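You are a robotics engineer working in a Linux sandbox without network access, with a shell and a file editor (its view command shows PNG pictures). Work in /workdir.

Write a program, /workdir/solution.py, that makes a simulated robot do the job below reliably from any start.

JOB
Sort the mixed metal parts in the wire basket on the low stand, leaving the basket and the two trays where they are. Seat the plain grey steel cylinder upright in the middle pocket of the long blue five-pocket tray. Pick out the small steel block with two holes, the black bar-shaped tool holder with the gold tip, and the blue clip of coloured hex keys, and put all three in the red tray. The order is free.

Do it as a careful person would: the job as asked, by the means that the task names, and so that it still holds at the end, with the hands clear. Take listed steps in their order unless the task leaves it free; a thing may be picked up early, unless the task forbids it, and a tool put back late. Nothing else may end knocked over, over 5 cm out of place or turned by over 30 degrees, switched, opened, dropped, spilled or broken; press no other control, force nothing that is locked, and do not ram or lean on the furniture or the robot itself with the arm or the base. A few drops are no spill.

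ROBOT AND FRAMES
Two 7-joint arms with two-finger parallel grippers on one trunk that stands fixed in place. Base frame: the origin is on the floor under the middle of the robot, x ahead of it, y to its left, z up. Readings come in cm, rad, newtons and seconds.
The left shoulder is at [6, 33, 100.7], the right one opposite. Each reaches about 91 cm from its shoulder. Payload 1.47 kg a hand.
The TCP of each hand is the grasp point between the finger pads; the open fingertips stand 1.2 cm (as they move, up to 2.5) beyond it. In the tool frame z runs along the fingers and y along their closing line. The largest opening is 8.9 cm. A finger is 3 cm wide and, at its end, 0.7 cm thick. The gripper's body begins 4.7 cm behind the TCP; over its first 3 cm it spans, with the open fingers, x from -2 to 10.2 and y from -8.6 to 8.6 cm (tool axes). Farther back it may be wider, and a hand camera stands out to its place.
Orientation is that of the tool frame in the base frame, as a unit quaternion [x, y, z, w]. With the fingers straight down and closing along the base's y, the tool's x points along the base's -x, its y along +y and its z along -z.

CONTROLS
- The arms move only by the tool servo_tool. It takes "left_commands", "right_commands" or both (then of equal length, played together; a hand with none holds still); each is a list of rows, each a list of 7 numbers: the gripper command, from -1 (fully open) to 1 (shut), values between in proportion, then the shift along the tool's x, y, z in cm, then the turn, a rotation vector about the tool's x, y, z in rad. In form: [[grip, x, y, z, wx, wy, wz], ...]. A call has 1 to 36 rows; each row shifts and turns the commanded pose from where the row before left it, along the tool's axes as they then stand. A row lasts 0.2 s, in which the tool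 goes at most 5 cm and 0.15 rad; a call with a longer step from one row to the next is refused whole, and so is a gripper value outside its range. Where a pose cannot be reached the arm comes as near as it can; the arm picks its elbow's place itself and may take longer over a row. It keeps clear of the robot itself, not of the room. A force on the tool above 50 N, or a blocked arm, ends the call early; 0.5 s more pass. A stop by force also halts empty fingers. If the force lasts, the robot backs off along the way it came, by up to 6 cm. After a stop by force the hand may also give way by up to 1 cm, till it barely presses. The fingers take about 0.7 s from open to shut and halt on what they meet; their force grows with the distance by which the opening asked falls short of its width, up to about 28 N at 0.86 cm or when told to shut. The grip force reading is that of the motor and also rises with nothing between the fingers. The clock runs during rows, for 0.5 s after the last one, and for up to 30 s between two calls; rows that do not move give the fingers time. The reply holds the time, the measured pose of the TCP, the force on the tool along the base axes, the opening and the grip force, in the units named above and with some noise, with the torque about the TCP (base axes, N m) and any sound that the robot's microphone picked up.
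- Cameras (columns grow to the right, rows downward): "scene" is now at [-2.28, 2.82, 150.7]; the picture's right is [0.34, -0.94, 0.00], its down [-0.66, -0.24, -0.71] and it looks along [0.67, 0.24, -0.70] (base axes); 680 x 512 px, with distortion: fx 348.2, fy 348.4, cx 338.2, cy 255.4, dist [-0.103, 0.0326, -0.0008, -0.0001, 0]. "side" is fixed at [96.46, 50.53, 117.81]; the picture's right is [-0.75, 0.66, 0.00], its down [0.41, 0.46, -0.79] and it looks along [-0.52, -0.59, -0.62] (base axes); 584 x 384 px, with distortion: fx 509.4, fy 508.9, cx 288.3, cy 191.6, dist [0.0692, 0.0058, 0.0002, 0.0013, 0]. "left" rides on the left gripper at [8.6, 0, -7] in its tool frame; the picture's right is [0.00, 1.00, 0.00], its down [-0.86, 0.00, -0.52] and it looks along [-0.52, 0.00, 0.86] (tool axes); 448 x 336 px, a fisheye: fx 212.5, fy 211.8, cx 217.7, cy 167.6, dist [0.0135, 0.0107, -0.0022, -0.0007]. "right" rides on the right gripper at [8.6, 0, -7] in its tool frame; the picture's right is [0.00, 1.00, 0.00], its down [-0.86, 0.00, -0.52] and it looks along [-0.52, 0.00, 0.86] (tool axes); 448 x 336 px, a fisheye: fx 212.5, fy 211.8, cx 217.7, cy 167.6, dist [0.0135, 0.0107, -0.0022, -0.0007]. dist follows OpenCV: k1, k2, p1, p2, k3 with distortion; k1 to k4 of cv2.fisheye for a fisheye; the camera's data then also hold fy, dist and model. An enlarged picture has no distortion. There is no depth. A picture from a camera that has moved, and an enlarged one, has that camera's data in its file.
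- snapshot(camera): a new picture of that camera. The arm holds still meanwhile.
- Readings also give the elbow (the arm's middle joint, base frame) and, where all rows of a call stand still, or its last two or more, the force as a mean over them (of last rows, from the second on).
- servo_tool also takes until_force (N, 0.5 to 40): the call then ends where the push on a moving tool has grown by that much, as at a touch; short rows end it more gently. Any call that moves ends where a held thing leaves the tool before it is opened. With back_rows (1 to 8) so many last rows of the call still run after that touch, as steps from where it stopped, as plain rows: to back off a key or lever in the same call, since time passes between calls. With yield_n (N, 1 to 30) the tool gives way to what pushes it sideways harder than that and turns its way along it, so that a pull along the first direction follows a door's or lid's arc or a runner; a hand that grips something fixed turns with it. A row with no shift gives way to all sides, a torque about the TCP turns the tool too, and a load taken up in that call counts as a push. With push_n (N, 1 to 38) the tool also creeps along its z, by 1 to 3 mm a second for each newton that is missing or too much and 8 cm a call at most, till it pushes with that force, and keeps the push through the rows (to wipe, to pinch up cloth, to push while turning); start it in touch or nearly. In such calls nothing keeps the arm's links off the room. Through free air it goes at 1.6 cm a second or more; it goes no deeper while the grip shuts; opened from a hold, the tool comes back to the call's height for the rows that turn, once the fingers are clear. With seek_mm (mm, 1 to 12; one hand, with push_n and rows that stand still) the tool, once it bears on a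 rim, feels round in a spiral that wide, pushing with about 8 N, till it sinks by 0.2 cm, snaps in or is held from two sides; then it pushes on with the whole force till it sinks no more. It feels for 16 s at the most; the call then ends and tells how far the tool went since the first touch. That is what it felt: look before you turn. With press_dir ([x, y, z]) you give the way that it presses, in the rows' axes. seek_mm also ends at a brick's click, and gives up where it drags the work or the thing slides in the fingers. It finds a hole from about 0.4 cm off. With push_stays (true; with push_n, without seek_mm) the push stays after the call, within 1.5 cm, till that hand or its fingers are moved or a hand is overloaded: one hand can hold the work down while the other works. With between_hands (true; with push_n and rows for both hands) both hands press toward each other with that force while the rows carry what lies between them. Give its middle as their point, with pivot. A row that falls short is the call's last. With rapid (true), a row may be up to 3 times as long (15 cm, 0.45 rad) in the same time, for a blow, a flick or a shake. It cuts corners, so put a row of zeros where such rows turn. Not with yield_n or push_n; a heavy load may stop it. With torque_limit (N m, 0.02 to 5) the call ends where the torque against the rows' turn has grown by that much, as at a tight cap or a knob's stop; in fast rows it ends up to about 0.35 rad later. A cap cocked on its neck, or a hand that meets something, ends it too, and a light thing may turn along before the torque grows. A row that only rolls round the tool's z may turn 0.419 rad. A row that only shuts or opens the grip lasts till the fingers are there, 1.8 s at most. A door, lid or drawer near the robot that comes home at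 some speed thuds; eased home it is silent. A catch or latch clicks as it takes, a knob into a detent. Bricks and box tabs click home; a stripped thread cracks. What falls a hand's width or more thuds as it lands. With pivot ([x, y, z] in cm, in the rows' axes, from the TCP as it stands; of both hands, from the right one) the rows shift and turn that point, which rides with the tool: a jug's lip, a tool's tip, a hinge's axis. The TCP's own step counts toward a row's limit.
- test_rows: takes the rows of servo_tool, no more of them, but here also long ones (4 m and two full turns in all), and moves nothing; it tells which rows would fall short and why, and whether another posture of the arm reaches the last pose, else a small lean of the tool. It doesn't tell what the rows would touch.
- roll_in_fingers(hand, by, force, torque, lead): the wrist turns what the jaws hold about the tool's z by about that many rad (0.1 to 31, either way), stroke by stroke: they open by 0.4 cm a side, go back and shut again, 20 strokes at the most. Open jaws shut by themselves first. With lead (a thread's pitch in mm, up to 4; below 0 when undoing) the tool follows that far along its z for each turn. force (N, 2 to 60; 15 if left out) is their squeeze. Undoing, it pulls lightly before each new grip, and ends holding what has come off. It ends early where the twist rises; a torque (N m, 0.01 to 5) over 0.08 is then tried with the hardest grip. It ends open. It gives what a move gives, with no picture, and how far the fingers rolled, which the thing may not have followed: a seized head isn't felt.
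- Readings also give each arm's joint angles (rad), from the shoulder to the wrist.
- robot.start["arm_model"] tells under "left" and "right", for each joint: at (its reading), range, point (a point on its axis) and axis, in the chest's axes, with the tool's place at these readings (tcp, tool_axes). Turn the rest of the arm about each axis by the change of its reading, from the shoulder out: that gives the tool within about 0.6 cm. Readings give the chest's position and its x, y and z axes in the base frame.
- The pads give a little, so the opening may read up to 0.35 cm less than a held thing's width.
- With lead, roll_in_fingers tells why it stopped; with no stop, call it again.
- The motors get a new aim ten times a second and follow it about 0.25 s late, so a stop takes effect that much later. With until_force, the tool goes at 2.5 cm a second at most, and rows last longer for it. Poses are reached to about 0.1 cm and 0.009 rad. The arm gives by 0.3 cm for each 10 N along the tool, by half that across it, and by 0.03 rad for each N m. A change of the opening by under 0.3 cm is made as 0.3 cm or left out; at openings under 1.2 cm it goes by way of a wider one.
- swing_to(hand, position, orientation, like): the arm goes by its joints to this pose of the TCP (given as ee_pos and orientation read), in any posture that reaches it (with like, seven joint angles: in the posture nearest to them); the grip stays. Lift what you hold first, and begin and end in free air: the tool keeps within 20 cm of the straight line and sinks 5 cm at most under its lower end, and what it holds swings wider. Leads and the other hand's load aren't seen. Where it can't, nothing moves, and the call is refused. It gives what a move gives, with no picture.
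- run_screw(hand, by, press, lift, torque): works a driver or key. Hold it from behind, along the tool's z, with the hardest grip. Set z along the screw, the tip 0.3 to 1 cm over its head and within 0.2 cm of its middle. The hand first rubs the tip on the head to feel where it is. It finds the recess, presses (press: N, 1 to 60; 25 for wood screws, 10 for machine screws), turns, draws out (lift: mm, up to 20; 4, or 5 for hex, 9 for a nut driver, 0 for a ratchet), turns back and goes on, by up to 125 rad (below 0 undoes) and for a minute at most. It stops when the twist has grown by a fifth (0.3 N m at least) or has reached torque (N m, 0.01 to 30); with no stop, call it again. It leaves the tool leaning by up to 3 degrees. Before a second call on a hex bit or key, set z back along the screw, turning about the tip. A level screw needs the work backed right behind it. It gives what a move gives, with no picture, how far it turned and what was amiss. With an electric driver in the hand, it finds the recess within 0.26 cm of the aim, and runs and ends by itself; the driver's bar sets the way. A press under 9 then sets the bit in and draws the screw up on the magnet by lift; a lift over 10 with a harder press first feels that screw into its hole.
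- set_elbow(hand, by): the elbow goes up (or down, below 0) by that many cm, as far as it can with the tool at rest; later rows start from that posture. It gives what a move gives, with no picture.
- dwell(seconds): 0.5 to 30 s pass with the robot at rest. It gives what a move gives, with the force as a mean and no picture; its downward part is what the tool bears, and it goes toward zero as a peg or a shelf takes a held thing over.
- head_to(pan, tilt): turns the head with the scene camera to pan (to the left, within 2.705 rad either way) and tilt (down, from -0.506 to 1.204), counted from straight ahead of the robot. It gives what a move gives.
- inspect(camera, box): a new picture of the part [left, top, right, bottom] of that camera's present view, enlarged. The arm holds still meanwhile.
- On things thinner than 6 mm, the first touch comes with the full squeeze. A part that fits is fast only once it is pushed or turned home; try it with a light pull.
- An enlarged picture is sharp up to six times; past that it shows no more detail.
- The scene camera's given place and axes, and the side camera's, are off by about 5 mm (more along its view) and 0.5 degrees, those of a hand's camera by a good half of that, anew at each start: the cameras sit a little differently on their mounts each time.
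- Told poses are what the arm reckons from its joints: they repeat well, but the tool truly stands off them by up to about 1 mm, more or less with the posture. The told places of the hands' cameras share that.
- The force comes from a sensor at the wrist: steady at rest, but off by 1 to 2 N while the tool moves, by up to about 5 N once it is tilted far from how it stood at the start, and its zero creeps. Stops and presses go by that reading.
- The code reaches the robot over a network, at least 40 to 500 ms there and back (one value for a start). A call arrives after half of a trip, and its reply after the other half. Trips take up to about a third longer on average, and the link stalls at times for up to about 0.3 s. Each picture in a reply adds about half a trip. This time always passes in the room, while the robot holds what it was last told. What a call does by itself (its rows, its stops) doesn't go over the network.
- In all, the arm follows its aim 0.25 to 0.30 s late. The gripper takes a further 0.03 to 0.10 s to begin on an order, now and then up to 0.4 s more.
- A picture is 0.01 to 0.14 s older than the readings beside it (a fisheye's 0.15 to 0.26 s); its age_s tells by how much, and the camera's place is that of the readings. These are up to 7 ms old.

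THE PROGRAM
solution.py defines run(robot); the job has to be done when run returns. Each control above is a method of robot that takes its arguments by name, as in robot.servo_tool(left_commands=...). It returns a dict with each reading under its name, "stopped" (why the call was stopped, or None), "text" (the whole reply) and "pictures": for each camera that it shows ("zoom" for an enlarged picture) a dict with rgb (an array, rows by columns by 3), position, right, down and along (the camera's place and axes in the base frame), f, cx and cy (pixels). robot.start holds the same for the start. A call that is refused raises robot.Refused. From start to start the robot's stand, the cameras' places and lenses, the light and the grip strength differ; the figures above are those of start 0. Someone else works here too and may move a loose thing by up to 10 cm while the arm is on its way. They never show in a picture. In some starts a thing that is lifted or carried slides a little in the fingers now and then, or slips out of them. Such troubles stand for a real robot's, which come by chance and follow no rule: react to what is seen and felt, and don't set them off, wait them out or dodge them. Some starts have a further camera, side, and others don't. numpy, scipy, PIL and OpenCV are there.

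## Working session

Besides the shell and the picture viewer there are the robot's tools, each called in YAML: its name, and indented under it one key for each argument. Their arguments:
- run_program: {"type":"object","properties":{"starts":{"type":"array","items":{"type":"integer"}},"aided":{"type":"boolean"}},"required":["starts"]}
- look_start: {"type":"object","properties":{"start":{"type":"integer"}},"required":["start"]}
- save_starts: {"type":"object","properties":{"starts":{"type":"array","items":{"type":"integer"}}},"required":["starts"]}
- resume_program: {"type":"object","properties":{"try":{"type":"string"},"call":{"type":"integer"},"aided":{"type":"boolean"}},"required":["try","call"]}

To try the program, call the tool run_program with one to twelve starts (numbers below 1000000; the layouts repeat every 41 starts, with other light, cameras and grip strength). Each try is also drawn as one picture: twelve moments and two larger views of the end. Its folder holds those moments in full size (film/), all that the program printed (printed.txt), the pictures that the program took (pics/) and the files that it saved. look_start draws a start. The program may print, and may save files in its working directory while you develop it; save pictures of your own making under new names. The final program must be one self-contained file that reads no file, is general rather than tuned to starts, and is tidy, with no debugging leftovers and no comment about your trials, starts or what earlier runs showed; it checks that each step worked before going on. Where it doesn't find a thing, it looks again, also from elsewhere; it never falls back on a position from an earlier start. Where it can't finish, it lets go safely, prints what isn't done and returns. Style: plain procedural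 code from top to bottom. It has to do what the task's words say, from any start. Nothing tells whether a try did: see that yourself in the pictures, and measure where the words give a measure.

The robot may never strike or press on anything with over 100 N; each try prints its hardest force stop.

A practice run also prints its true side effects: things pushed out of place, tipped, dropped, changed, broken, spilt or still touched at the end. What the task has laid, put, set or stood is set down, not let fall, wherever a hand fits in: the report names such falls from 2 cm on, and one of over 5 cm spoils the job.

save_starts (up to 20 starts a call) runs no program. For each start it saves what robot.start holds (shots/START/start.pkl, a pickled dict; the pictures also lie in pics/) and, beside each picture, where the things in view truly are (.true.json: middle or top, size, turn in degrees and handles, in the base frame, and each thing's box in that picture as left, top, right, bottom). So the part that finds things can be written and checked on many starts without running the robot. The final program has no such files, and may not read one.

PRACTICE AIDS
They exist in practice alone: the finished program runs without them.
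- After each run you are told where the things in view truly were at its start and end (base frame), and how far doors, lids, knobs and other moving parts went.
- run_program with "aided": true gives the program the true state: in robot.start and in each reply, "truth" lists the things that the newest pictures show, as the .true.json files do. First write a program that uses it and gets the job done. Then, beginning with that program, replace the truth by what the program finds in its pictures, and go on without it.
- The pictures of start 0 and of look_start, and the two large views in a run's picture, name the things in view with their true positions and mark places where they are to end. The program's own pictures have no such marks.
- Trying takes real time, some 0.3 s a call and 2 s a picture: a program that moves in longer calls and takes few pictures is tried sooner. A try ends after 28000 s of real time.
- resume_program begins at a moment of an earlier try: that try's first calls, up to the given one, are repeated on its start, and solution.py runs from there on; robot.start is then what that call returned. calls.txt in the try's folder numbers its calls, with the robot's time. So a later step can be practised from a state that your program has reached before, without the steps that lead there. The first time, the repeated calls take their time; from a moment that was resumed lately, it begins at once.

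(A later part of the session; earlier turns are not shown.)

View /workdir/runs/021_start28/film.png

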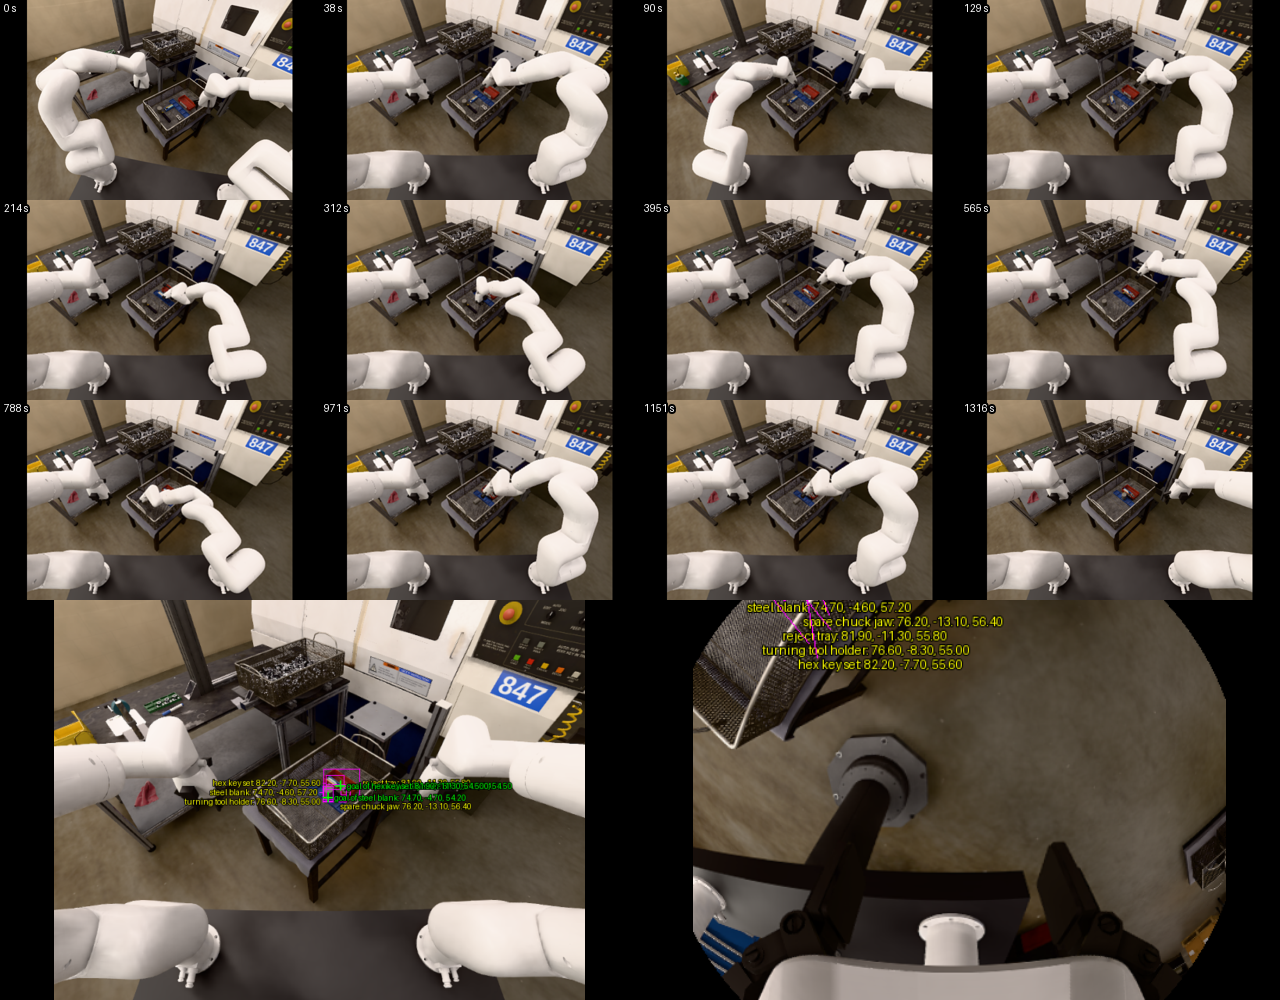

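```bash
cd /workdir; for s in 25 27; do echo == $s; grep -E "PRINT|STOP|!!|PLAN|SLIDE|SABOTAGE|lower|False|load #|      blu" runs/021_start$s/notes.txt | sed -e 's/blu(u[^)]*) red(u[^)]*)//' | cut -c1-170; done
```

```text
== 25
  48.5       cyl(u16.8 v8.1 z3.0 az-41 t-0) key(u6.7 v6.1 z1.4 az135 t0) hol(u15.9 v-0.9 z1.0 az45 t0) blo(u6.8 v-8.0 z0.9 az45 t-0)
  64.3       cyl(u16.9 v8.1 z3.0 az-43 t-0) key(u6.8 v6.1 z1.4 az135 t0) hol(u15.9 v-0.9 z1.0 az45 t0) blo(u6.8 v-8.0 z0.9 az45 t0)
  64.3 PLAN keys left relay cost 0.51 pick (u7.0 v6.1 z3.6 az-45 t15) place (u8.5 v2.8 z3.6 az45 t15) drop 0.0 4s
 100.2     load #18 keys shift 0.14 swing 0 e0.08
 106.5     load #19 keys shift 0.03 swing 0 e0.06
 114.1     lower 0.00
 132.3       cyl(u16.9 v8.1 z3.0 az-44 t-0) key(u8.5 v4.6 z1.9 az-135 t-0) hol(u15.9 v-1.0 z1.0 az45 t0) blo(u6.8 v-8.0 z0.9 az45 t0)
 132.3 PLAN keys right final cost -0.15 pick (u8.5 v-0.1 z4.2 az44 t35) place (u-10.8 v-1.6 z4.1 az45 t35) drop 0.0 3s
 159.1     load #25 keys shift 0.04 swing 0 **[-0.01  0.11  0.4 ] a0 t2/0
 162.0 SABOTAGE keys (u-1.2 v3.8 z7.7 az-135 t-0)
 163.4 PRINT Trouble: let go on purpose | 
 181.1       cyl(u16.8 v8.1 z3.0 az-53 t-0) key(u-1.8 v3.6 z3.2 az-138 t-1) hol(u15.9 v-1.0 z1.0 az45 t0) blo(u6.8 v-8.0 z0.9 az45 t0)
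 181.1 PLAN keys right final cost -0.15 pick (u-1.5 v-1.1 z5.5 az43 t36) place (u-10.9 v-1.6 z4.1 az45 t35) drop 0.0 3s
 208.8     load #31 keys shift 0.09 swing 0 e0.08
 215.8     load #33 keys shift 0.02 swing 0 e0.11
 220.8     lower 1.06
 222.5     load #35 keys shift 0.04 swing 0 **[0.15 0.12 0.53] a0 t0/5
 227.3     lower 1.02
 228.9     load #37 keys shift 0.02 swing 0 **[0.1  0.13 0.58] a-0 t0/5
 233.9     lower 1.00
 235.5     load #39 keys shift 0.00 swing 0 **[0.13 0.14 0.41] a0 t0/5
 240.4     lower 1.03
 252.2       cyl(u16.9 v8.1 z3.0 az-43 t0) key[2.8 0.5 1.4]-0 hol(u15.9 v-0.9 z1.0 az45 t0) blo(u6.8 v-8.0 z0.9 az45 t0)
 252.2 SLIDE keys ('right', '(u-9.5 v-0.8 z3.6 az45 t35)', '6.6>3.9')
 291.7       cyl(u16.9 v8.1 z3.0 az-43 t-0) key[2.8 2.4 1.4]-0 hol(u15.9 v-1.0 z1.0 az45 t0) blo(u6.9 v-8.0 z0.9 az45 t-0)
 291.7 PLAN block right relay cost 0.54 pick (u6.9 v-7.8 z3.3 az45 t-0) place (u7.0 v-4.3 z3.3 az45 t-0) drop 0.0 2s
 316.6    STOP stopped in row 4 (right hand): the held thing left the tool; the commanded pose is now the measured one
 317.9 PRINT Trouble: the steel block has slipped from the fingers | stopped in row 4 (right hand): the held thing left the tool; the commanded pose is now the
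 336.6       cyl(u16.9 v8.1 z3.0 az-43 t0) key[2.8 2.4 1.4]0 hol(u15.9 v-1.0 z1.0 az45 t0) blo(u6.6 v-7.8 z0.9 az45 t-0)
 336.6 PLAN block right relay cost 0.54 pick (u6.6 v-7.6 z3.3 az45 t-0) place (u7.0 v-4.3 z3.3 az45 t-0) drop 0.0 2s
 362.8     load #55 block shift 0.00 swing 0 e0.11
 367.1     load #56 block shift 0.06 swing 0 e0.11
 374.2     lower -0.02
 386.7       cyl(u16.9 v8.1 z3.0 az-44 t-0) key[2.8 2.4 1.4]0 hol(u15.9 v-1.0 z1.0 az45 t0) blo(u7.1 v-4.3 z0.9 az44 t0)
 386.7 PLAN block right final cost 0.07 pick (u7.1 v-5.3 z3.2 az44 t19) place (u-12.0 v-5.4 z3.6 az40 t19) drop 0.0 1s
 413.2     load #62 block shift 0.07 swing 0 e0.05
 416.0 SABOTAGE block (u-2.0 v-4.4 z7.1 az43 t-0)
 417.4 PRINT Trouble: let go on purpose | 
 435.5       cyl(u16.9 v8.1 z3.0 az-44 t0) key[2.8 2.4 1.4]0 hol(u15.9 v-1.0 z1.0 az45 t0) blo(u-1.7 v-5.1 z2.9 az84 t-3)
 435.5 PLAN block right final cost -0.04 pick (u-2.1 v-6.0 z5.2 az86 t16) place (u-12.0 v-5.4 z3.6 az40 t19) drop 0.0 1s
 461.9     load #68 block shift 0.13 swing 0 **[-0.01  0.11  0.35] a-2 t6/0
 469.3     load #70 block shift 0.02 swing 0 **[0.09 0.05 0.25] a-2 t0/6
 475.6     lower 0.68
 477.4     load #72 block shift 0.01 swing 0 **[0.07 0.02 0.32] a-2 t0/6
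 482.5     lower 0.67
 484.3     load #74 block shift 0.05 swing 0 **[0.12 0.1  0.33] a-1 t0/6
 489.5     lower 0.70
 491.3     load #76 block shift 0.03 swing 0 **[0.13 0.04 0.31] a-2 t0/6
 496.4     lower 0.65
 508.2       cyl(u16.9 v8.1 z3.0 az-43 t0) key[2.8 2.4 1.4]-0 hol(u15.9 v-1.0 z1.0 az45 t-0) blo[-4.5 -1.   0.9]-0
 508.2 SLIDE block ('right', '(u-8.8 v-4.9 z3.6 az45 t23)', '0.0>0.0')
 550.2       cyl(u16.9 v8.1 z3.0 az-46 t0) key[2.8 2.4 1.4]0 hol(u15.9 v-0.9 z1.0 az45 t-0) blo[-4.5 -2.9  0.9]0
 550.2 PLAN holder right final cost 2.68 pick (u15.9 v-5.5 z3.3 az45 t27) place (u-11.7 v-5.4 z5.5 az42 t17) drop 0.0 5s
 579.0     load #87 holder shift 0.09 swing 0 e0.08
 582.0 SABOTAGE holder (u0.0 v-1.2 z8.7 az43 t-6)
 583.4 PRINT Trouble: let go on purpose | 
 601.4       cyl(u16.9 v8.1 z3.0 az-43 t-0) key[2.8 2.4 1.4]-0 hol(u-1.3 v-2.0 z3.0 az25 t-1) blo[-4.5 -2.9  0.9]0
 601.4 PLAN holder right relay cost 1.01 pick (u-1.7 v-2.3 z5.6 az23 t14) place (u7.0 v-0.2 z3.7 az45 t15) drop 0.0 6s
 631.0     load #93 holder shift 0.03 swing 0 **[-0.21  0.12  0.44] a1 t8/92
 638.0     load #94 holder shift 0.07 swing 0 **[-0.13  0.29  0.45] a-6 t0/84
 644.3     lower 0.49
 656.5       cyl(u16.8 v8.1 z3.0 az-43 t0) key[2.8 2.4 1.4]0 hol(u7.1 v0.0 z1.0 az44 t-0) blo[-4.5 -2.9  0.9]0
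 656.5 PLAN holder right final cost 2.70 pick (u7.2 v-4.6 z3.3 az44 t27) place (u-11.7 v-5.4 z5.5 az42 t17) drop 0.0 4s
 686.5     load #100 holder shift 0.07 swing 0 **[-0.17  0.06  0.04] a-11 t0/90
 697.1     load #102 holder shift 0.03 swing 0 **[-0.14  0.05  0.07] a-89 t10/90
 705.3     lower -0.08
 717.9       cyl(u16.9 v8.1 z3.0 az-43 t-0) key[2.8 2.4 1.4]-0 hol[-1.8 -0.4  1. ]-0 blo[-4.5 -2.9  0.9]0
 717.9 PLAN cylinder right final cost 0.60 pick (u16.9 v8.1 z5.2 az45 t31) place (u-1.5 v-0.6 z5.6 az43 t31) drop 0.0 2s
 745.0     load #108 cylinder shift 0.04 swing 0 e0.01
 747.9 SABOTAGE cylinder (u2.5 v1.2 z7.0 az-44 t0)
 749.3 PRINT Trouble: let go on purpose | 
 768.7       cyl(u7.1 v1.1 z2.3 az49 t-87) key[2.8 2.4 1.4]0 hol[-1.8 -0.4  1. ]-0 blo[-4.5 -2.8  0.9]-0
 768.7 PLAN cylinder left relay cost 0.90 pick (u7.5 v1.1 z3.1 az-41 t31) place (u8.5 v0.8 z4.1 az-135 t-43) drop 0.0 2s
 788.6 PRINT Trouble: the left wrist would come too near the basket | 
 808.8       cyl(u7.1 v1.1 z2.3 az48 t-87) key[2.8 2.4 1.4]-0 hol[-1.8 -0.4  1. ]0 blo[-4.5 -2.8  0.9]0
 808.8 PLAN cylinder left relay cost 1.45 pick (u8.7 v1.0 z3.1 az-42 t35) place (u7.0 v-0.4 z5.3 az-135 t-39) drop 0.0 2s
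 827.8 PRINT Trouble: the left wrist would come too near the basket | 
 846.1       cyl(u7.1 v1.1 z2.3 az48 t-87) key[2.8 2.4 1.4]-0 hol[-1.8 -0.4  1. ]-0 blo[-4.5 -2.9  0.9]0
 846.1 PLAN cylinder left relay cost 1.73 pick (u6.7 v1.1 z3.1 az-42 t35) place (u8.5 v0.6 z3.3 az-135 t-39) drop 0.0 2s
 865.8 PRINT Trouble: the left wrist would come too near the basket | 
 886.6       cyl(u7.1 v1.0 z2.7 az38 t-86) key[2.8 2.4 1.4]-0 hol[-1.8 -0.4  1. ]0 blo[-4.5 -2.9  0.9]-0
 886.6 PLAN cylinder left relay cost 1.52 pick (u7.9 v0.9 z4.1 az-42 t32) place (u8.5 v0.4 z4.6 az-135 t-43) drop 0.0 2s
 905.9 PRINT Trouble: the left wrist would come too near the basket | 
 926.7       cyl(u7.1 v1.1 z2.3 az138 t-90) key[2.8 2.4 1.4]0 hol[-1.8 -0.4  1. ]-0 blo[-4.5 -2.9  0.9]0
 926.7 PLAN cylinder left relay cost 2.19 pick (u9.5 v0.9 z3.6 az-42 t31) place (u7.0 v0.8 z6.2 az-135 t-43) drop 0.0 2s
 944.6 PRINT Trouble: the left wrist would come too near the basket | 
 963.8       cyl(u7.1 v1.1 z2.3 az48 t-87) key[2.8 2.4 1.4]0 hol[-1.8 -0.4  1. ]-0 blo[-4.5 -2.8  0.9]-0
 963.8 PLAN cylinder right relay cost 2.27 pick (u7.5 v0.9 z3.8 az-50 t34) place (u6.6 v0.9 z4.1 az-105 t-39) drop 0.0 2s
 991.4     load #134 cylinder shift 0.59 swing 1 **[0.07 0.01 0.11] a0 t15/90
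 997.6     load #135 cylinder shift 0.07 swing 1 e0.07
1004.7     lower 0.14
1020.4       cyl(u6.3 v0.5 z3.0 az-43 t0) key[2.8 2.4 1.4]0 hol[-1.8 -0.4  1. ]-0 blo[-4.5 -2.8  0.9]-0
1020.4 PLAN cylinder right final cost 0.53 pick (u6.3 v0.5 z5.2 az45 t27) place (u-1.9 v-0.6 z5.6 az43 t27) drop 0.0 2s
1043.9     load #141 cylinder shift 0.01 swing 0 e0.05
1050.1     load #143 cylinder shift 0.01 swing 0 e0.04
1055.4     lower 0.02
1067.6       cyl(u-1.8 v-0.6 z3.4 az-49 t0) key[2.8 2.4 1.4]0 hol[-1.8 -0.5  1. ]-0 blo[-4.5 -2.9  0.9]0
1079.4 PRINT All four parts are in their places. | 
== 27
  46.9       cyl(u17.1 v7.9 z3.0 az-49 t-0) key(u7.1 v5.9 z1.4 az135 t0) hol(u16.1 v-1.1 z1.0 az45 t0) blo(u7.0 v-8.0 z0.9 az45 t-0)
  62.4       cyl(u17.1 v7.9 z3.0 az-49 t0) key(u7.0 v6.0 z1.4 az135 t0) hol(u16.1 v-1.1 z1.0 az45 t0) blo(u7.0 v-8.0 z0.9 az45 t0)
  62.4 PLAN keys left relay cost 0.34 pick (u7.3 v6.0 z3.3 az-45 t-0) place (u7.0 v6.2 z3.3 az-135 t0) drop 0.0 5s
  99.0     load #18 keys shift 0.01 swing 0 e0.16
 105.4     load #19 keys shift 0.01 swing 0 e0.01
 112.5     lower 0.22
 132.0       cyl(u17.1 v7.9 z3.0 az-49 t-0) key(u7.1 v6.0 z1.4 az45 t0) hol(u16.1 v-1.1 z1.0 az45 t0) blo(u7.0 v-8.0 z0.9 az45 t0)
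 132.0 PLAN keys right final cost -0.52 pick (u7.1 v4.2 z3.7 az45 t35) place (u-10.5 v1.1 z4.1 az45 t35) drop 0.0 3s
 162.1     load #25 keys shift 0.09 swing 0 e0.14
 162.1    STOP stopped in row 5 (right hand): the held thing left the tool; the commanded pose is now the measured one
 165.1 PRINT Trouble: the hex key clip has slipped from the fingers | stopped in row 5 (right hand): the held thing left the tool; the commanded pose is now the
 183.1       cyl(u17.1 v7.9 z3.0 az-50 t0) key(u6.7 v5.1 z1.4 az58 t0) hol(u16.1 v-1.1 z1.0 az45 t0) blo(u7.0 v-8.0 z0.9 az45 t0)
 183.1 PLAN keys right final cost -0.49 pick (u6.3 v3.3 z3.7 az58 t35) place (u-10.5 v1.1 z4.1 az45 t35) drop 0.0 3s
 214.0     load #31 keys shift 0.15 swing 0 e0.06
 224.3     load #33 keys shift 0.04 swing 0 e0.11
 231.5     lower 0.03
 243.7       cyl(u17.1 v8.0 z3.0 az-49 t-0) key[2.8 0.5 1.4]0 hol(u16.1 v-1.1 z1.0 az45 t-0) blo(u7.1 v-8.0 z0.9 az45 t0)
 243.7 SLIDE keys ('right', '(u-9.2 v1.9 z3.6 az45 t35)', '6.6>3.9')
 281.3       cyl(u17.1 v7.9 z3.0 az-50 t0) key[3.  2.4 1.4]0 hol(u16.1 v-1.0 z1.0 az45 t0) blo(u7.1 v-8.0 z0.9 az45 t-0)
 281.3 PLAN block right final cost 0.01 pick (u7.1 v-7.8 z3.2 az45 t15) place (u-11.6 v-4.3 z3.6 az45 t15) drop 0.0 2s
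 307.0     load #44 block shift 0.08 swing 0 e0.06
 310.3 SABOTAGE block (u-4.7 v-5.8 z8.0 az45 t-0)
 311.7 PRINT Trouble: let go on purpose | 
 329.6       cyl(u17.1 v7.9 z3.0 az-50 t-0) key[2.9 2.4 1.4]0 hol(u16.1 v-1.1 z1.0 az45 t0) blo(u-6.0 v-5.4 z1.3 az53 t0)
 329.6 PLAN block right relay cost 2.79 pick (u-5.3 v-5.7 z3.5 az-35 t-10) place (u7.7 v-4.5 z2.7 az-45 t-10) drop 0.0 4s
 359.7     load #50 block shift 1.11 swing 13 **[-0.16  0.16  0.17] a-84 t17/90
 364.0     lower 0.46
 367.2 PRINT Trouble: the steel block has slid in the fingers | 
 385.6       cyl(u17.1 v7.9 z3.0 az-49 t0) key[2.9 2.4 1.4]0 hol(u16.1 v-1.1 z1.0 az46 t-0) blo(u-6.0 v-5.2 z1.3 az53 t0)
 385.6 PLAN block right relay cost 2.80 pick (u-5.0 v-5.6 z3.2 az-37 t-0) place (u8.1 v-4.5 z2.5 az-45 t-0) drop 0.0 4s
 414.5     load #56 block shift 1.22 swing 11 **[-0.15  0.23  0.03] a90 t16/90
 418.6     lower 0.41
 421.6 PRINT Trouble: the steel block has slid in the fingers | 
 440.1       cyl(u17.1 v7.9 z3.0 az-49 t-0) key[3.  2.4 1.4]0 hol(u16.1 v-1.0 z1.0 az45 t0) blo(u-6.0 v-5.0 z1.3 az53 t0)
 440.1 PLAN block right relay cost 2.75 pick (u-5.1 v-5.3 z3.2 az143 t0) place (u7.9 v-4.5 z2.5 az135 t-0) drop 0.0 5s
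 470.0     load #62 block shift 1.53 swing 26 **[ 0.15 -0.07 -0.11] a88 t29/90
 474.8     lower 0.16
 477.9 PRINT Trouble: the steel block has slid in the fingers | 
 496.7       cyl(u17.1 v7.9 z3.0 az-49 t-0) key[3.  2.4 1.4]-0 hol(u16.1 v-1.0 z1.0 az45 t0) blo(u-6.0 v-4.9 z1.3 az53 t0)
 496.7 PLAN block right relay cost 2.74 pick (u-5.1 v-5.2 z3.2 az143 t0) place (u7.9 v-4.5 z2.5 az135 t-0) drop 0.0 5s
 527.3     load #68 block shift 0.88 swing 0 **[-0.74  0.37  0.86] a87 t11/90
 536.2     load #69 block shift 0.01 swing 0 **[-0.54  0.59  0.85] a-89 t0/90
 540.8     lower 1.40
 554.4       cyl(u17.1 v7.9 z3.0 az-49 t-0) key[3.  2.4 1.4]0 hol(u16.1 v-1.1 z1.0 az45 t0) blo(u6.3 v-4.4 z1.3 az45 t-0)
 554.4 PLAN block right final cost -0.54 pick (u6.3 v-5.0 z3.8 az45 t23) place (u-13.1 v-4.8 z4.2 az49 t23) drop 0.0 3s
 582.3     load #75 block shift 0.03 swing 0 **[ 0.    0.06 -0.06] a-45 t0/90
 593.5     load #77 block shift 0.80 swing 10 **[-0.16 -0.2  -0.21] a72 t10/90
 600.7     lower -0.16
 612.6       cyl(u17.2 v8.0 z3.0 az-49 t0) key[2.9 2.4 1.4]-0 hol(u16.2 v-1.0 z1.0 az46 t0) blo[-4.8 -1.5  1.4]3
 612.6 SLIDE block ('right', '(u-10.3 v-5.2 z3.6 az49 t23)', '0.0>0.0')
 653.8       cyl(u17.2 v8.0 z3.0 az-49 t-0) key[3.  2.4 1.4]0 hol(u16.2 v-1.0 z1.0 az46 t-0) blo[-4.7 -3.3  1.3]0
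 653.8 PLAN holder right final cost 2.46 pick (u16.1 v-5.6 z3.3 az46 t27) place (u-12.1 v-5.2 z5.5 az42 t17) drop 0.0 9s
 685.5     load #88 holder shift 0.05 swing 0 e0.15
 688.7 SABOTAGE holder (u-1.2 v-1.0 z9.6 az44 t-6)
 690.1 PRINT Trouble: let go on purpose | 
 747.3       cyl(u17.1 v7.9 z3.0 az-51 t0) key[2.9 2.4 1.4]0 hol(u-1.0 v-0.7 z2.7 az34 t0) blo[-4.7 -3.3  1.3]-0
 747.3 PLAN holder right final cost 2.34 pick (u-0.0 v-5.3 z5.0 az36 t27) place (u-12.2 v-5.2 z5.5 az42 t17) drop 0.0 8s
 793.9     load #102 holder shift 0.00 swing 0 e0.04
 801.8     load #104 holder shift 0.05 swing 0 e0.05
 809.7     lower 0.18
 821.5       cyl(u17.2 v8.0 z3.0 az-53 t0) key[2.9 2.4 1.4]-0 hol[-1.8 -0.7  1. ]-0 blo(u-15.4 v-3.6 z1.7 az-129 t-2)
 821.5 PLAN cylinder left final cost 0.61 pick (u17.2 v8.0 z5.1 az-15 t15) place (u-0.8 v0.5 z5.5 az-17 t15) drop 0.0 2s
 853.0     load #110 cylinder shift 0.02 swing 0 e0.09
 855.9 SABOTAGE cylinder (u2.1 v1.6 z6.9 az-54 t0)
 857.3 PRINT Trouble: let go on purpose | 
 877.1       cyl(u7.3 v1.5 z2.3 az-44 t-90) key[2.9 2.4 1.4]-0 hol[-1.8 -0.7  1. ]0 blo(u-15.5 v-3.6 z1.6 az-129 t-3)
 877.1 PLAN cylinder left relay cost 0.86 pick (u7.7 v1.4 z3.1 az-44 t31) place (u7.0 v0.8 z4.1 az-135 t-43) drop 0.0 2s
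 895.5 PRINT Trouble: the left wrist would come too near the basket | 
 913.8       cyl(u7.3 v1.4 z2.3 az47 t-87) key[2.9 2.4 1.4]-0 hol[-1.8 -0.7  1. ]0 blo(u-15.5 v-3.7 z1.6 az-129 t-2)
 913.8 PLAN cylinder left relay cost 1.43 pick (u8.9 v1.4 z3.1 az-43 t35) place (u7.0 v1.1 z5.3 az-135 t-39) drop 0.0 2s
 932.3 PRINT Trouble: the left wrist would come too near the basket | 
 952.4       cyl(u7.3 v1.4 z2.3 az47 t-87) key[2.9 2.4 1.4]0 hol[-1.8 -0.7  1. ]0 blo(u-15.4 v-3.8 z1.8 az49 t-2)
 952.4 PLAN cylinder left relay cost 1.66 pick (u6.9 v1.4 z3.1 az-43 t35) place (u7.0 v0.6 z3.3 az-135 t-39) drop 0.0 2s
 971.5 PRINT Trouble: the left wrist would come too near the basket | 
 990.6       cyl(u7.3 v1.5 z2.3 az47 t-87) key[2.9 2.4 1.4]-0 hol[-1.8 -0.7  1. ]0 blo[-4.7 -3.3  1.3]0
 990.6 PLAN cylinder right relay cost 2.15 pick (u8.1 v1.3 z3.8 az-51 t34) place (u8.0 v-0.3 z4.5 az-75 t-39) drop 0.0 2s
1018.2     load #128 cylinder shift 0.61 swing 1 **[0.01 0.04 0.06] a0 t15/90
1023.3     load #129 cylinder shift 0.07 swing 1 e0.04
1030.2     lower 0.15
1045.2       cyl(u7.3 v-0.5 z3.0 az104 t-0) key[2.9 2.4 1.4]0 hol[-1.8 -0.7  1. ]0 blo(u-15.5 v-3.7 z1.7 az51 t1)
1045.2 PLAN cylinder right final cost 0.48 pick (u7.9 v-1.5 z5.0 az15 t8) place (u-0.3 v-0.7 z5.4 az16 t8) drop 0.0 2s
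1071.9     load #135 cylinder shift 0.03 swing 0 e0.12
1078.2     load #137 cylinder shift 0.03 swing 0 e0.11
1083.1     lower 0.15
1095.0       cyl(u-0.8 v0.4 z3.4 az-37 t0) key[2.9 2.4 1.4]-0 hol[-1.8 -0.7  1. ]0 blo(u-15.4 v-3.7 z1.7 az-129 t-2)
1095.0 PRINT Trouble: there is no way to move the steel block | 
1126.3       cyl(u-0.8 v0.4 z3.4 az-36 t-0) key[2.9 2.4 1.4]0 hol[-1.8 -0.7  1. ]-0 blo(u-15.5 v-3.7 z1.7 az-129 t-2)
1126.3 PRINT Trouble: there is no way to move the steel block | 
1155.0       cyl(u-0.8 v0.4 z3.4 az-36 t-0) key[2.9 2.4 1.4]-0 hol[-1.8 -0.7  1. ]-0 blo(u-15.4 v-3.8 z1.8 az49 t-2)
1155.0 PRINT Trouble: there is no way to move the steel block | 
1185.2       cyl(u-0.8 v0.4 z3.4 az-42 t0) key[2.9 2.4 1.4]0 hol[-1.8 -0.7  1. ]0 blo[-4.7 -3.3  1.3]0
1196.4 PRINT All four parts are in their places. | 
```

```bash
cd /workdir; for s in 26; do echo == $s; grep -E "PRINT|STOP|!!|PLAN|SLIDE|SABOTAGE|lower|False|load #|      blu" runs/021_start$s/notes.txt | cut -c1-220 | head -90; done; cat dev/logs.py; ls tmp dev
```

```text
== 26
  55.7      blu(u-0.8 v0.2 z0.8 az45 t0) red(u-10.7 v0.2 z2.0 az45 t0) cyl(u17.1 v7.6 z3.0 az-46 t0) key(u7.2 v5.7 z1.4 az135 t0) hol(u16.1 v-1.3 z1.0 az45 t0) blo(u7.0 v-8.2 z0.9 az45 t0)
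  73.5      blu(u-0.8 v0.2 z0.8 az45 t0) red(u-10.7 v0.3 z2.0 az45 t0) cyl(u17.2 v7.7 z3.0 az-51 t-0) key(u7.2 v5.7 z1.4 az135 t0) hol(u16.1 v-1.3 z1.0 az45 t0) blo(u7.1 v-8.2 z0.9 az45 t0)
  73.5 PLAN keys left relay cost 0.39 pick (u7.4 v5.7 z3.5 az-45 t8) place (u8.5 v5.7 z3.5 az45 t8) drop 0.0 4s
 112.6     load #18 keys shift 0.05 swing 0 e0.12
 119.7     load #19 keys shift 0.04 swing 0 **[ 0.04 -0.05  0.42] a1 t0/0
 127.8     lower 0.41
 149.6      blu(u-0.9 v0.2 z0.8 az44 t0) red(u-10.7 v0.3 z2.0 az45 t0) cyl(u17.1 v7.6 z3.0 az-51 t-0) key(u8.4 v6.0 z1.4 az-135 t0) hol(u16.1 v-1.3 z1.0 az45 t-0) blo(u7.0 v-8.2 z0.9 az45 t0)
 149.6 PLAN keys right final cost 1.11 pick (u8.3 v0.6 z3.7 az45 t35) place (u-10.4 v-2.6 z4.1 az41 t35) drop 0.0 2s
 178.9     load #25 keys shift 0.09 swing 0 e0.07
 183.0 SABOTAGE keys (u-6.9 v3.5 z8.6 az-138 t-0)
 184.6 PRINT Trouble: let go on purpose | 
 205.5      blu(u-0.9 v0.2 z0.8 az44 t0) red(u-10.7 v0.3 z2.0 az45 t0) cyl(u17.1 v7.6 z3.0 az-50 t-0) key[2.6 0.7 1.8]0 hol(u16.1 v-1.3 z1.0 az45 t0) blo(u7.1 v-8.2 z0.9 az45 t0)
 205.5 SLIDE keys ('right', '(u-9.5 v-2.8 z4.1 az45 t35)', '7.5>3.1')
 248.5      blu(u-0.8 v0.2 z0.8 az44 t-0) red(u-10.5 v0.5 z2.0 az45 t0) cyl(u17.2 v7.7 z3.0 az-50 t-0) key[2.8 1.4 1.8]0 hol(u16.2 v-1.3 z1.0 az45 t0) blo(u7.1 v-8.2 z0.9 az45 t0)
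 248.5 SLIDE keys ('right', '(u-8.9 v-2.4 z4.6 az45 t35)', '6.7>3.1')
 290.0      blu(u-0.7 v0.2 z0.8 az44 t0) red(u-10.2 v0.4 z2.0 az45 t0) cyl(u17.3 v7.6 z3.0 az-50 t-0) key[2.8 1.5 1.8]0 hol(u16.3 v-1.3 z1.0 az45 t0) blo(u7.2 v-8.3 z0.9 az45 t0)
 290.0 SLIDE keys ('right', '(u-8.6 v-2.7 z3.6 az45 t35)', '6.5>3.1')
 332.4      blu(u-0.7 v0.2 z0.8 az44 t-0) red(u-10.0 v0.5 z2.0 az45 t0) cyl(u17.3 v7.6 z3.0 az-50 t-0) key[2.8 1.6 1.8]0 hol(u16.3 v-1.3 z1.0 az45 t0) blo(u7.3 v-8.3 z0.9 az45 t0)
 332.4 PLAN block left relay cost 0.55 pick (u7.3 v-8.1 z3.3 az45 t0) place (u7.0 v-4.3 z3.3 az45 t-0) drop 0.0 2s
 368.1     load #46 block shift 0.04 swing 0 e0.15
 373.3     load #47 block shift 0.02 swing 0 e0.10
 381.6     lower 0.06
 403.4      blu(u-0.7 v0.2 z0.8 az44 t0) red(u-10.0 v0.5 z2.0 az45 t0) cyl(u17.3 v7.7 z3.0 az-50 t0) key[2.8 1.6 1.8]-0 hol(u16.3 v-1.3 z1.0 az45 t0) blo(u6.8 v-4.5 z0.9 az44 t0)
 403.4 PLAN block right final cost 0.25 pick (u6.9 v-5.1 z3.3 az44 t27) place (u-10.6 v-5.1 z3.7 az45 t27) drop 0.0 1s
 432.4     load #53 block shift 0.01 swing 0 e0.18
 435.8 SABOTAGE block (u-4.7 v-4.6 z7.2 az45 t-0)
 437.4 PRINT Trouble: let go on purpose | 
 458.5      blu(u0.5 v0.1 z0.8 az43 t0) red(u-10.7 v0.7 z2.0 az49 t0) cyl(u17.3 v7.6 z3.0 az-50 t-0) key[2.8 1.7 1.8]-0 hol(u16.3 v-1.3 z1.0 az45 t0) blo(u-4.5 v-4.3 z0.9 az41 t0)
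 458.5 PLAN block left relay cost 3.94 pick (u-4.1 v-5.0 z4.3 az-59 t21) place (u8.8 v-4.5 z2.9 az-45 t23) drop 0.0 3s
 481.7 PRINT Trouble: the left wrist would come too near the basket | 
 504.0      blu(u0.5 v0.1 z0.8 az43 t0) red(u-10.7 v0.7 z2.0 az49 t0) cyl(u17.3 v7.7 z3.0 az-49 t-0) key[2.8 1.7 1.8]0 hol(u16.3 v-1.3 z1.0 az45 t0) blo(u-4.5 v-4.2 z0.9 az41 t-0)
 504.0 PLAN block right relay cost 4.07 pick (u-3.7 v-4.6 z3.6 az-52 t15) place (u10.6 v-3.3 z2.8 az-15 t15) drop 0.0 3s
 536.0 PRINT Trouble: the fingers did not close on the steel block as they should | 
 557.4      blu(u0.5 v0.1 z0.8 az43 t0) red(u-11.3 v1.0 z2.0 az49 t0) cyl(u17.4 v7.7 z3.0 az-50 t-0) key[2.8 1.8 1.8]0 hol(u16.3 v-1.3 z1.0 az45 t0) blo(u-5.1 v-0.9 z0.9 az39 t0)
 557.4 PLAN block left relay cost 4.23 pick (u-4.4 v-1.7 z4.4 az-64 t28) place (u9.2 v-1.5 z3.0 az-45 t31) drop 0.0 3s
 580.8 PRINT Trouble: the left wrist would come too near the basket | 
 602.8      blu(u0.5 v0.1 z0.8 az43 t0) red(u-11.3 v1.0 z2.0 az49 t0) cyl(u17.4 v7.7 z3.0 az-51 t-0) key[2.8 1.8 1.8]-0 hol(u16.3 v-1.3 z1.0 az45 t0) blo(u-5.1 v-0.9 z0.9 az39 t0)
 602.8 PLAN block right relay cost 4.82 pick (u-4.4 v-1.6 z4.3 az-58 t17) place (u9.1 v-3.4 z2.9 az-15 t19) drop 0.0 3s
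 636.9 PRINT Trouble: the fingers did not close on the steel block as they should | 
 658.5      blu(u0.5 v0.1 z0.8 az43 t0) red(u-11.6 v-0.4 z2.0 az49 t0) cyl(u17.4 v7.7 z3.0 az-44 t0) key[2.7 1.8 1.8]0 hol(u16.4 v-1.3 z1.0 az45 t0) blo(u-4.2 v-1.7 z0.9 az51 t0)
 658.5 PLAN holder right final cost 1.45 pick (u16.3 v-5.5 z3.3 az45 t23) place (u-12.0 v-6.4 z3.7 az41 t23) drop 0.0 6s
 692.1     load #77 holder shift 0.07 swing 0 e0.07
 696.4 SABOTAGE holder (u-5.1 v-1.8 z10.3 az42 t0)
 698.0 PRINT Trouble: let go on purpose | 
 718.9      blu(u0.5 v0.1 z0.8 az43 t0) red(u-11.6 v-0.4 z2.0 az49 t0) cyl(u17.4 v7.6 z3.0 az-50 t-0) key[2.7 1.8 1.8]-0 hol(u-5.7 v-5.3 z2.6 az54 t16) blo(u-4.2 v-1.6 z0.9 az52 t0)
 718.9 PLAN holder left relay cost 3.37 pick (u-4.2 v-2.7 z6.5 az-126 t-16) place (u8.5 v2.3 z3.4 az-135 t0) drop 0.0 5s
 757.9 PRINT Trouble: the fingers did not close on the tool holder as they should | 
 782.0      blu(u0.5 v0.1 z0.8 az43 t0) red(u-12.5 v-0.2 z2.0 az53 t0) cyl(u17.4 v7.7 z3.0 az-44 t0) key[2.7 1.8 1.8]0 hol(u-7.4 v-5.1 z1.0 az56 t0) blo(u-4.1 v-1.6 z0.9 az52 t0)
 782.0 PRINT Trouble: there is no way to move the tool holder | 
 814.2      blu(u0.6 v0.1 z0.8 az43 t0) red(u-12.5 v-0.2 z2.0 az53 t-0) cyl(u17.4 v7.6 z3.0 az-43 t0) key[2.7 1.8 1.8]0 hol(u-7.4 v-5.1 z1.0 az56 t-0) blo(u-4.1 v-1.6 z0.9 az52 t0)
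 814.2 PRINT Trouble: there is no way to move the tool holder | 
 846.4      blu(u0.5 v0.1 z0.8 az43 t0) red(u-12.5 v-0.2 z2.0 az53 t0) cyl(u17.4 v7.6 z3.0 az-43 t-0) key[2.7 1.8 1.8]-0 hol(u-7.4 v-5.1 z1.0 az56 t0) blo(u-4.1 v-1.6 z0.9 az52 t0)
 846.4 PRINT Trouble: there is no way to move the tool holder | 
 879.8      blu(u0.5 v0.1 z0.8 az43 t0) red(u-12.5 v-0.2 z2.0 az53 t-0) cyl(u17.4 v7.6 z3.0 az-44 t0) key[2.7 1.8 1.8]0 hol(u-7.4 v-5.1 z1.0 az56 t0) blo(u-4.1 v-1.6 z0.9 az52 t0)
 879.8 PRINT Trouble: there is no way to move the tool holder | 
 915.2      blu(u0.5 v0.1 z0.8 az43 t0) red(u-12.5 v-0.2 z2.0 az53 t0) cyl(u17.4 v7.7 z3.0 az-43 t0) key[2.7 1.8 1.8]-0 hol(u-7.4 v-5.1 z1.0 az56 t0) blo(u-4.1 v-1.6 z0.9 az52 t0)
 915.2 PLAN cylinder left final cost 0.54 pick (u17.4 v7.7 z5.1 az-45 t15) place (u0.5 v0.1 z5.5 az-37 t15) drop 0.0 2s
 949.9     load #104 cylinder shift 0.02 swing 0 e0.02
 954.2 SABOTAGE cylinder (u1.0 v0.5 z8.0 az-35 t0)
 956.6 PRINT Trouble: let go on purpose | 
 979.5      blu(u0.2 v-0.3 z0.8 az42 t0) red(u-12.6 v-0.2 z2.0 az53 t-0) cyl(u-0.4 v-1.1 z4.7 az-42 t-8) key[2.7 1.8 1.8]0 hol(u-7.4 v-5.2 z1.0 az56 t0) blo(u-4.2 v-1.7 z0.9 az52 t0)
 979.5 PLAN cylinder right final cost 0.55 pick (u-0.7 v-1.6 z6.8 az38 t41) place (u0.2 v-0.3 z5.6 az47 t27) drop 0.0 2s
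1005.5     load #110 cylinder shift 0.46 swing 1 e0.07
1010.5     load #112 cylinder shift 0.07 swing 1 e0.06
1016.1     lower 0.34
1030.2      blu(u0.6 v-0.5 z0.8 az43 t0) red(u-12.5 v-0.2 z2.0 az53 t0) cyl(u0.6 v-0.6 z3.4 az-38 t-0) key[2.7 1.8 1.8]0 hol(u-7.4 v-5.2 z1.0 az56 t0) blo(u-4.2 v-1.7 z0.9 az52 t0)
1030.2 PLAN block right relay cost 4.19 pick (u-4.0 v-2.4 z4.1 az-41 t7) place (u11.8 v-4.7 z2.7 az-15 t8) drop 0.0 3s
1059.9 PRINT Trouble: the fingers did not close on the steel block as they should | 
1081.1      blu(u0.6 v-0.5 z0.8 az43 t0) red(u-12.5 v-0.2 z2.0 az53 t0) cyl(u0.6 v-0.6 z3.4 az-38 t-0) key[2.7 1.8 1.8]-0 hol(u-7.4 v-5.1 z1.0 az55 t0) blo(u-4.0 v1.4 z0.9 az45 t0)
1081.1 PRINT Trouble: there is no way to move the steel block | 
1113.1      blu(u0.6 v-0.5 z0.8 az43 t0) red(u-12.5 v-0.2 z2.0 az53 t0) cyl(u0.6 v-0.6 z3.4 az-38 t-0) key[2.7 1.8 1.8]0 hol(u-7.4 v-5.1 z1.0 az56 t0) blo(u-4.0 v1.4 z0.9 az45 t0)
1113.1 PRINT Trouble: there is no way to move the steel block | 
1144.3      blu(u0.6 v-0.5 z0.8 az43 t0) red(u-12.5 v-0.2 z2.0 az53 t0) cyl(u0.6 v-0.6 z3.4 az-58 t0) key[2.7 1.8 1.8]-0 hol(u-7.4 v-5.1 z1.0 az55 t0) blo(u-4.0 v1.4 z0.9 az46 t0)
1144.3 PRINT Trouble: there is no way to move the steel block | 
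1177.2      blu(u0.6 v-0.5 z0.8 az43 t0) red(u-12.6 v-0.2 z2.0 az53 t0) cyl(u0.6 v-0.6 z3.4 az-57 t-0) key[2.7 1.8 1.8]0 hol(u-7.4 v-5.1 z1.0 az56 t0) blo(u-4.0 v1.4 z0.9 az45 t0)
1177.2 PRINT Trouble: there is no way to move the steel block | 
1209.2      blu(u0.6 v-0.5 z0.8 az43 t0) red(u-12.5 v-0.2 z2.0 az53 t0) cyl(u0.6 v-0.6 z3.4 az-50 t-0) key[2.7 1.8 1.8]-0 hol(u-7.4 v-5.1 z1.0 az55 t-0) blo(u-4.0 v1.4 z0.9 az45 t0)
1209.2 PRINT Trouble: there is no way to move the steel block | 
1240.5      blu(u0.6 v-0.5 z0.8 az43 t0) red(u-12.5 v-0.2 z2.0 az53 t0) cyl(u0.6 v-0.6 z3.4 az-49 t-0) key[2.7 1.8 1.8]0 hol(u-7.4 v-5.1 z1.0 az55 t0) blo(u-4.0 v1.4 z0.9 az46 t0)
1240.5 PRINT Trouble: there is no way to move the tool holder | 
1276.9      blu(u0.6 v-0.5 z0.8 az43 t0) red(u-12.5 v-0.2 z2.0 az53 t-0) cyl(u0.6 v-0.6 z3.4 az-44 t0) key[2.7 1.8 1.8]0 hol(u-7.5 v-5.1 z1.0 az55 t-0) blo(u-4.0 v1.4 z0.9 az45 t-0)
1276.9 PRINT Trouble: there is no way to move the tool holder | 
1311.8      blu(u0.6 v-0.5 z0.8 az43 t0) red(u-12.6 v-0.2 z2.0 az53 t0) cyl(u0.6 v-0.6 z3.4 az-48 t0) key[2.7 1.8 1.8]-0 hol(u-7.4 v-5.1 z1.0 az56 t0) blo(u-4.0 v1.4 z0.9 az46 t0)
1311.8 PRINT Trouble: there is no way to move the tool holder | 
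1346.1      blu(u0.6 v-0.5 z0.8 az43 t0) red(u-12.5 v-0.2 z2.0 az53 t-0) cyl(u0.6 v-0.6 z3.4 az-60 t-0) key[2.7 1.8 1.8]0 hol(u-7.4 v-5.1 z1.0 az56 t-0) blo(u-4.0 v1.4 z0.9 az46 t0)
1346.1 PRINT Trouble: there is no way to move the tool holder | 
1377.6      blu(u0.6 v-0.5 z0.8 az43 t0) red(u-12.5 v-0.2 z2.0 az53 t0) cyl(u0.6 v-0.6 z3.4 az-60 t0) key[2.7 1.8 1.8]-0 hol(u-7.4 v-5.1 z1.0 az55 t0) blo(u-4.0 v1.4 z0.9 az46 t0)
1377.6 PRINT Trouble: there is no way to move the tool holder | 
1407.9      blu(u0.6 v-0.5 z0.8 az43 t0) red(u-12.5 v-0.2 z2.0 az53 t0) cyl(u0.6 v-0.6 z3.4 az-60 t-0) key[2.7 1.8 1.8]-0 hol(u-7.4 v-5.1 z1.0 az56 t0) blo(u-4.0 v1.4 z0.9 az46 t0)
1407.9 PRINT Trouble: there is no way to move the tool holder | 
import pickle,cv2,glob,numpy as np,sys
sys.path.insert(0,'/workdir/dev'); from mont import mont
def load(run):
    D=pickle.load(open(f'/workdir/runs/{run}/log.pkl','rb'))
    return D
def pic(e):
    p=dict(e['pic']); p['rgb']=cv2.imdecode(p['rgb'],1); return p
RUNS=['015_start%d'%s for s in (6,7,8,9,10,11,13,14)]
def show(ims,cols=4,h=None): mont([np.ascontiguousarray(i[:,:,::-1]) for i in ims],'/workdir/tmp/m.png',cols,h)
dev:
build.sh
build_aided.sh
common.py
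e1.py
e2.py
e3.py
e4.py
e5.py
e6.py
e7.py
e8.py
exp.py
fk.py
fuzz.py
grid.py
hooks.py
logs.py
mc_tray.py
mont.py
offline.py
sab.py
see.py
stub.py
summ.py
t_confirm.py
t_load.py
t_survey.py
tri.py
truemount.py
vis.py

tmp:
a.png
a.py
b.png
b.py
c.png
c.py
c_keys.py
d.py
dbg.py
e.py
f.py
fuzz1.txt
fz.py
g.py
j.py
l.py
m.png
m2.png
mounts.pkl
o1
o1.txt
o2
o2.txt
r.py
src_v1
top.py
```

```bash
cd /workdir; cat dev/t_survey.py; cat dev/fuzz.py; cat tmp/top.py
```

```text
exec(open('/workdir/dev/vis.py').read())
M=pickle.load(open('tmp/mounts.pkl','rb'))
ORDER=("blue","red","cylinder","keys","holder","block")
def err(n,P,T):
    d=P[:3,3]-T[:3,3]; a=0 if n=='cylinder' else (np.degrees(heading(P)-heading(T))+90)%180-90
    tilt=np.degrees(np.arccos(min(np.abs(P[2,:3]).max(),1)))
    return d,a,tilt
if __name__=='__main__':
  runs=sys.argv[1].split(','); which=eval(sys.argv[2]) if len(sys.argv)>2 else None; ims=[]
  for run in runs:
    D=load(run); job=new_job(D); job.mounts={h:M[run,h] for h in SHOULDER}
    S=[e for e in D['log'] if e['tag']=='survey']; last=None
    for k in range(len(S)//4):
        if which and k not in which: continue
        E=S[4*k:4*k+4]; t0=time.time(); V=[view(job,e) for e in E]; T={};tl={}
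        for e in E: a,b=truth(e); T.update(a); tl.update(b)
        job.poses={}; line=f'{run[4:]} {k:2d}'
        for n in ORDER:
            P,sc=locate(job,V,n,None); job.poses[n]=P; d,a,t=err(n,P,T[n]); bad=np.linalg.norm(d)>.25 or abs(a)>2 or abs(t-tl[n])>4
            line+=f' | {n[:3]} {sc:.2f} '+(f'**{d} a{a:.0f} t{t:.0f}/{tl[n]}' if bad else f'{np.linalg.norm(d):.2f}')
        print(line,f'{time.time()-t0:.1f}s',flush=True)
        if which: ims+=[draw(job,v,job.poses,2) for v in V]
  if ims: show(ims[:8],4)
exec(open('/workdir/dev/mc_tray.py').read().split("if __name__")[0])
seed0,count=int(sys.argv[1]),int(sys.argv[2])
Q=np.array([0.162, -0.316, -0.154, 2.499, -0.059, 0.956, 0.049])
def check_arm(job,hand,work,opening,load=None):
    """mimic approach + travel offline"""
    q=Q*([1]*7 if hand=='left' else [-1,1,-1,1,-1,1,-1])
    def go(q,way):
        for a,b in zip([job.tool[hand]]+way,way):
            for T in between(a,b,2,.1): q=joints_at(job,hand,q,T)
        job.tool[hand]=way[-1]; job.now={hand+'_joint angles':q}; return q
    job.tool[hand]=arm_pose(job,hand,q)[0]; job.now={hand+'_joint angles':q}; job.opening={hand:opening}; job.load=None
    if hand=='right': q=go(q,[viewpoint(job,-9,-12)])
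    gate=raised(work[0],job.basket[2,3]+GATE_HEIGHT-work[0][2,3])
    q=go(q,route(job,hand,gate))
    o=[q]+postures(job,hand,q); r=np.array([arm_room(job,hand,x,[gate]+work) for x in o])
    best=np.argmax(np.minimum(r,2.0)-[0.6*abs(x[2])+0.3*(x is not q) for x in o])
    if r[best]<0: raise Trouble('wrist %.2f'%r[best])
    q=o[best]; job.now={hand+'_joint angles':q}
    q=go(q,route(job,hand,work[0]))
    if load:
        q=go(q,[work[1],raised(work[1],3)]); job.load=load
        try: route(job,hand,work[3])
        finally: job.load=None
def do_part(job,name):
    line=''
    job.stops=Counter(); job.failed_grasps=[]
    for t in range(8):
        try: pair,stops=plan_part(job,name,.7*(job.stops[name]+1)**2)
        except Trouble as e: return line+' NOWAY',False
        g=pair.grasp
        try: check_arm(job,pair.hand,[raised(g.tool,HOVER),g.tool,raised(g.tool,HOVER),raised(pair.tool,HOVER),pair.tool],g.opening+g.play,SimpleNamespace(name=name,hand=pair.hand,held=g.held,width=g.width))
        except Trouble as e: line+=f' [{e}]'; job.failed_grasps.append(g.tool); continue
        job.poses[name]=jit(raised(pair.pose,-pair.drop),.1,.5)
        if stops is None: return line+f' {pair.hand[0]}final '+where(job,pair),True
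        job.stops[name]+=1; line+=f' {pair.hand[0]}relay{g.cost:.1f}'
    return line+' GAVEUP',False
for seed in range(seed0,seed0+count):
    rng=np.random.default_rng(seed); s='ABCD'[seed%4]; name=PARTS[(seed//4)%4]; job=mk(s)
    for n in PARTS[:PARTS.index(name)]:
        if rng.random()<.5 and n!='holder' or name=='holder' and n!='holder': job.poses[n]=tray_frame(job)@{'keys':shift(2.6,2.4,1.4),'block':shift(-4.85,-2.9,.9)}[n]
    while True:
        a,r=rng.uniform(0,2*np.pi),rng.uniform(3,10); P=nudged(job.poses[name],np.r_[r*np.cos(a),r*np.sin(a),0,0,0,rng.choice([0,rng.uniform(-.6,.6)])])
        if thing_gaps(name,P[None],surroundings(job,without=[name],room=.3)[1:]).min()>0 and np.all(np.abs((np.linalg.inv(job.basket)@P)[:2,3])<RIM[:2]): break
    job.poses[name]=P; t0=time.time(); head=f'{seed} {s} {name} '+uvz(job,P)
    line,ok=do_part(job,name)
    print('ok ' if ok else 'BAD',head,line,'%.0fs'%(time.time()-t0),flush=True)
exec(open('/workdir/dev/fuzz.py').read().split("for seed in range")[0])
for seed in range(seed0,seed0+count):
    rng=np.random.default_rng(seed); s='ABCD'[seed%4]; name='cylinder'; job=mk(s)
    F=tray_frame(job); job.poses['keys']=F@shift(2.6,2.4,1.4); job.poses['block']=F@shift(-4.85,-2.9,.9); job.poses['holder']=F@shift(-2,-.5,1)
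    while True:
        P=job.basket@shift(-rng.uniform(4,22),rng.uniform(-12,12),2.25)@turn(z=rng.uniform(0,7))@turn(y=np.pi/2)
        if thing_gaps(name,P[None],surroundings(job,without=[name],room=.0)[1:]).min()>0: break
    job.poses[name]=P; t0=time.time(); head=f'{seed} {s} '+uvz(job,P@turn(y=-np.pi/2))
    try:
        pair,stops=plan_part(job,name,.7); g=pair.grasp
        line=f'{pair.hand} {pair.cost:.1f} pick '+uvz(job,g.tool)+' place '+uvz(job,pair.tool)
        check_arm(job,pair.hand,[raised(g.tool,HOVER),g.tool,raised(g.tool,HOVER),raised(pair.tool,HOVER),pair.tool],g.opening+g.play,SimpleNamespace(name=name,hand=pair.hand,held=g.held,width=g.width))
    except Trouble as e: line=str(e)
    print(head,line,'%.0fs'%(time.time()-t0),flush=True)
```

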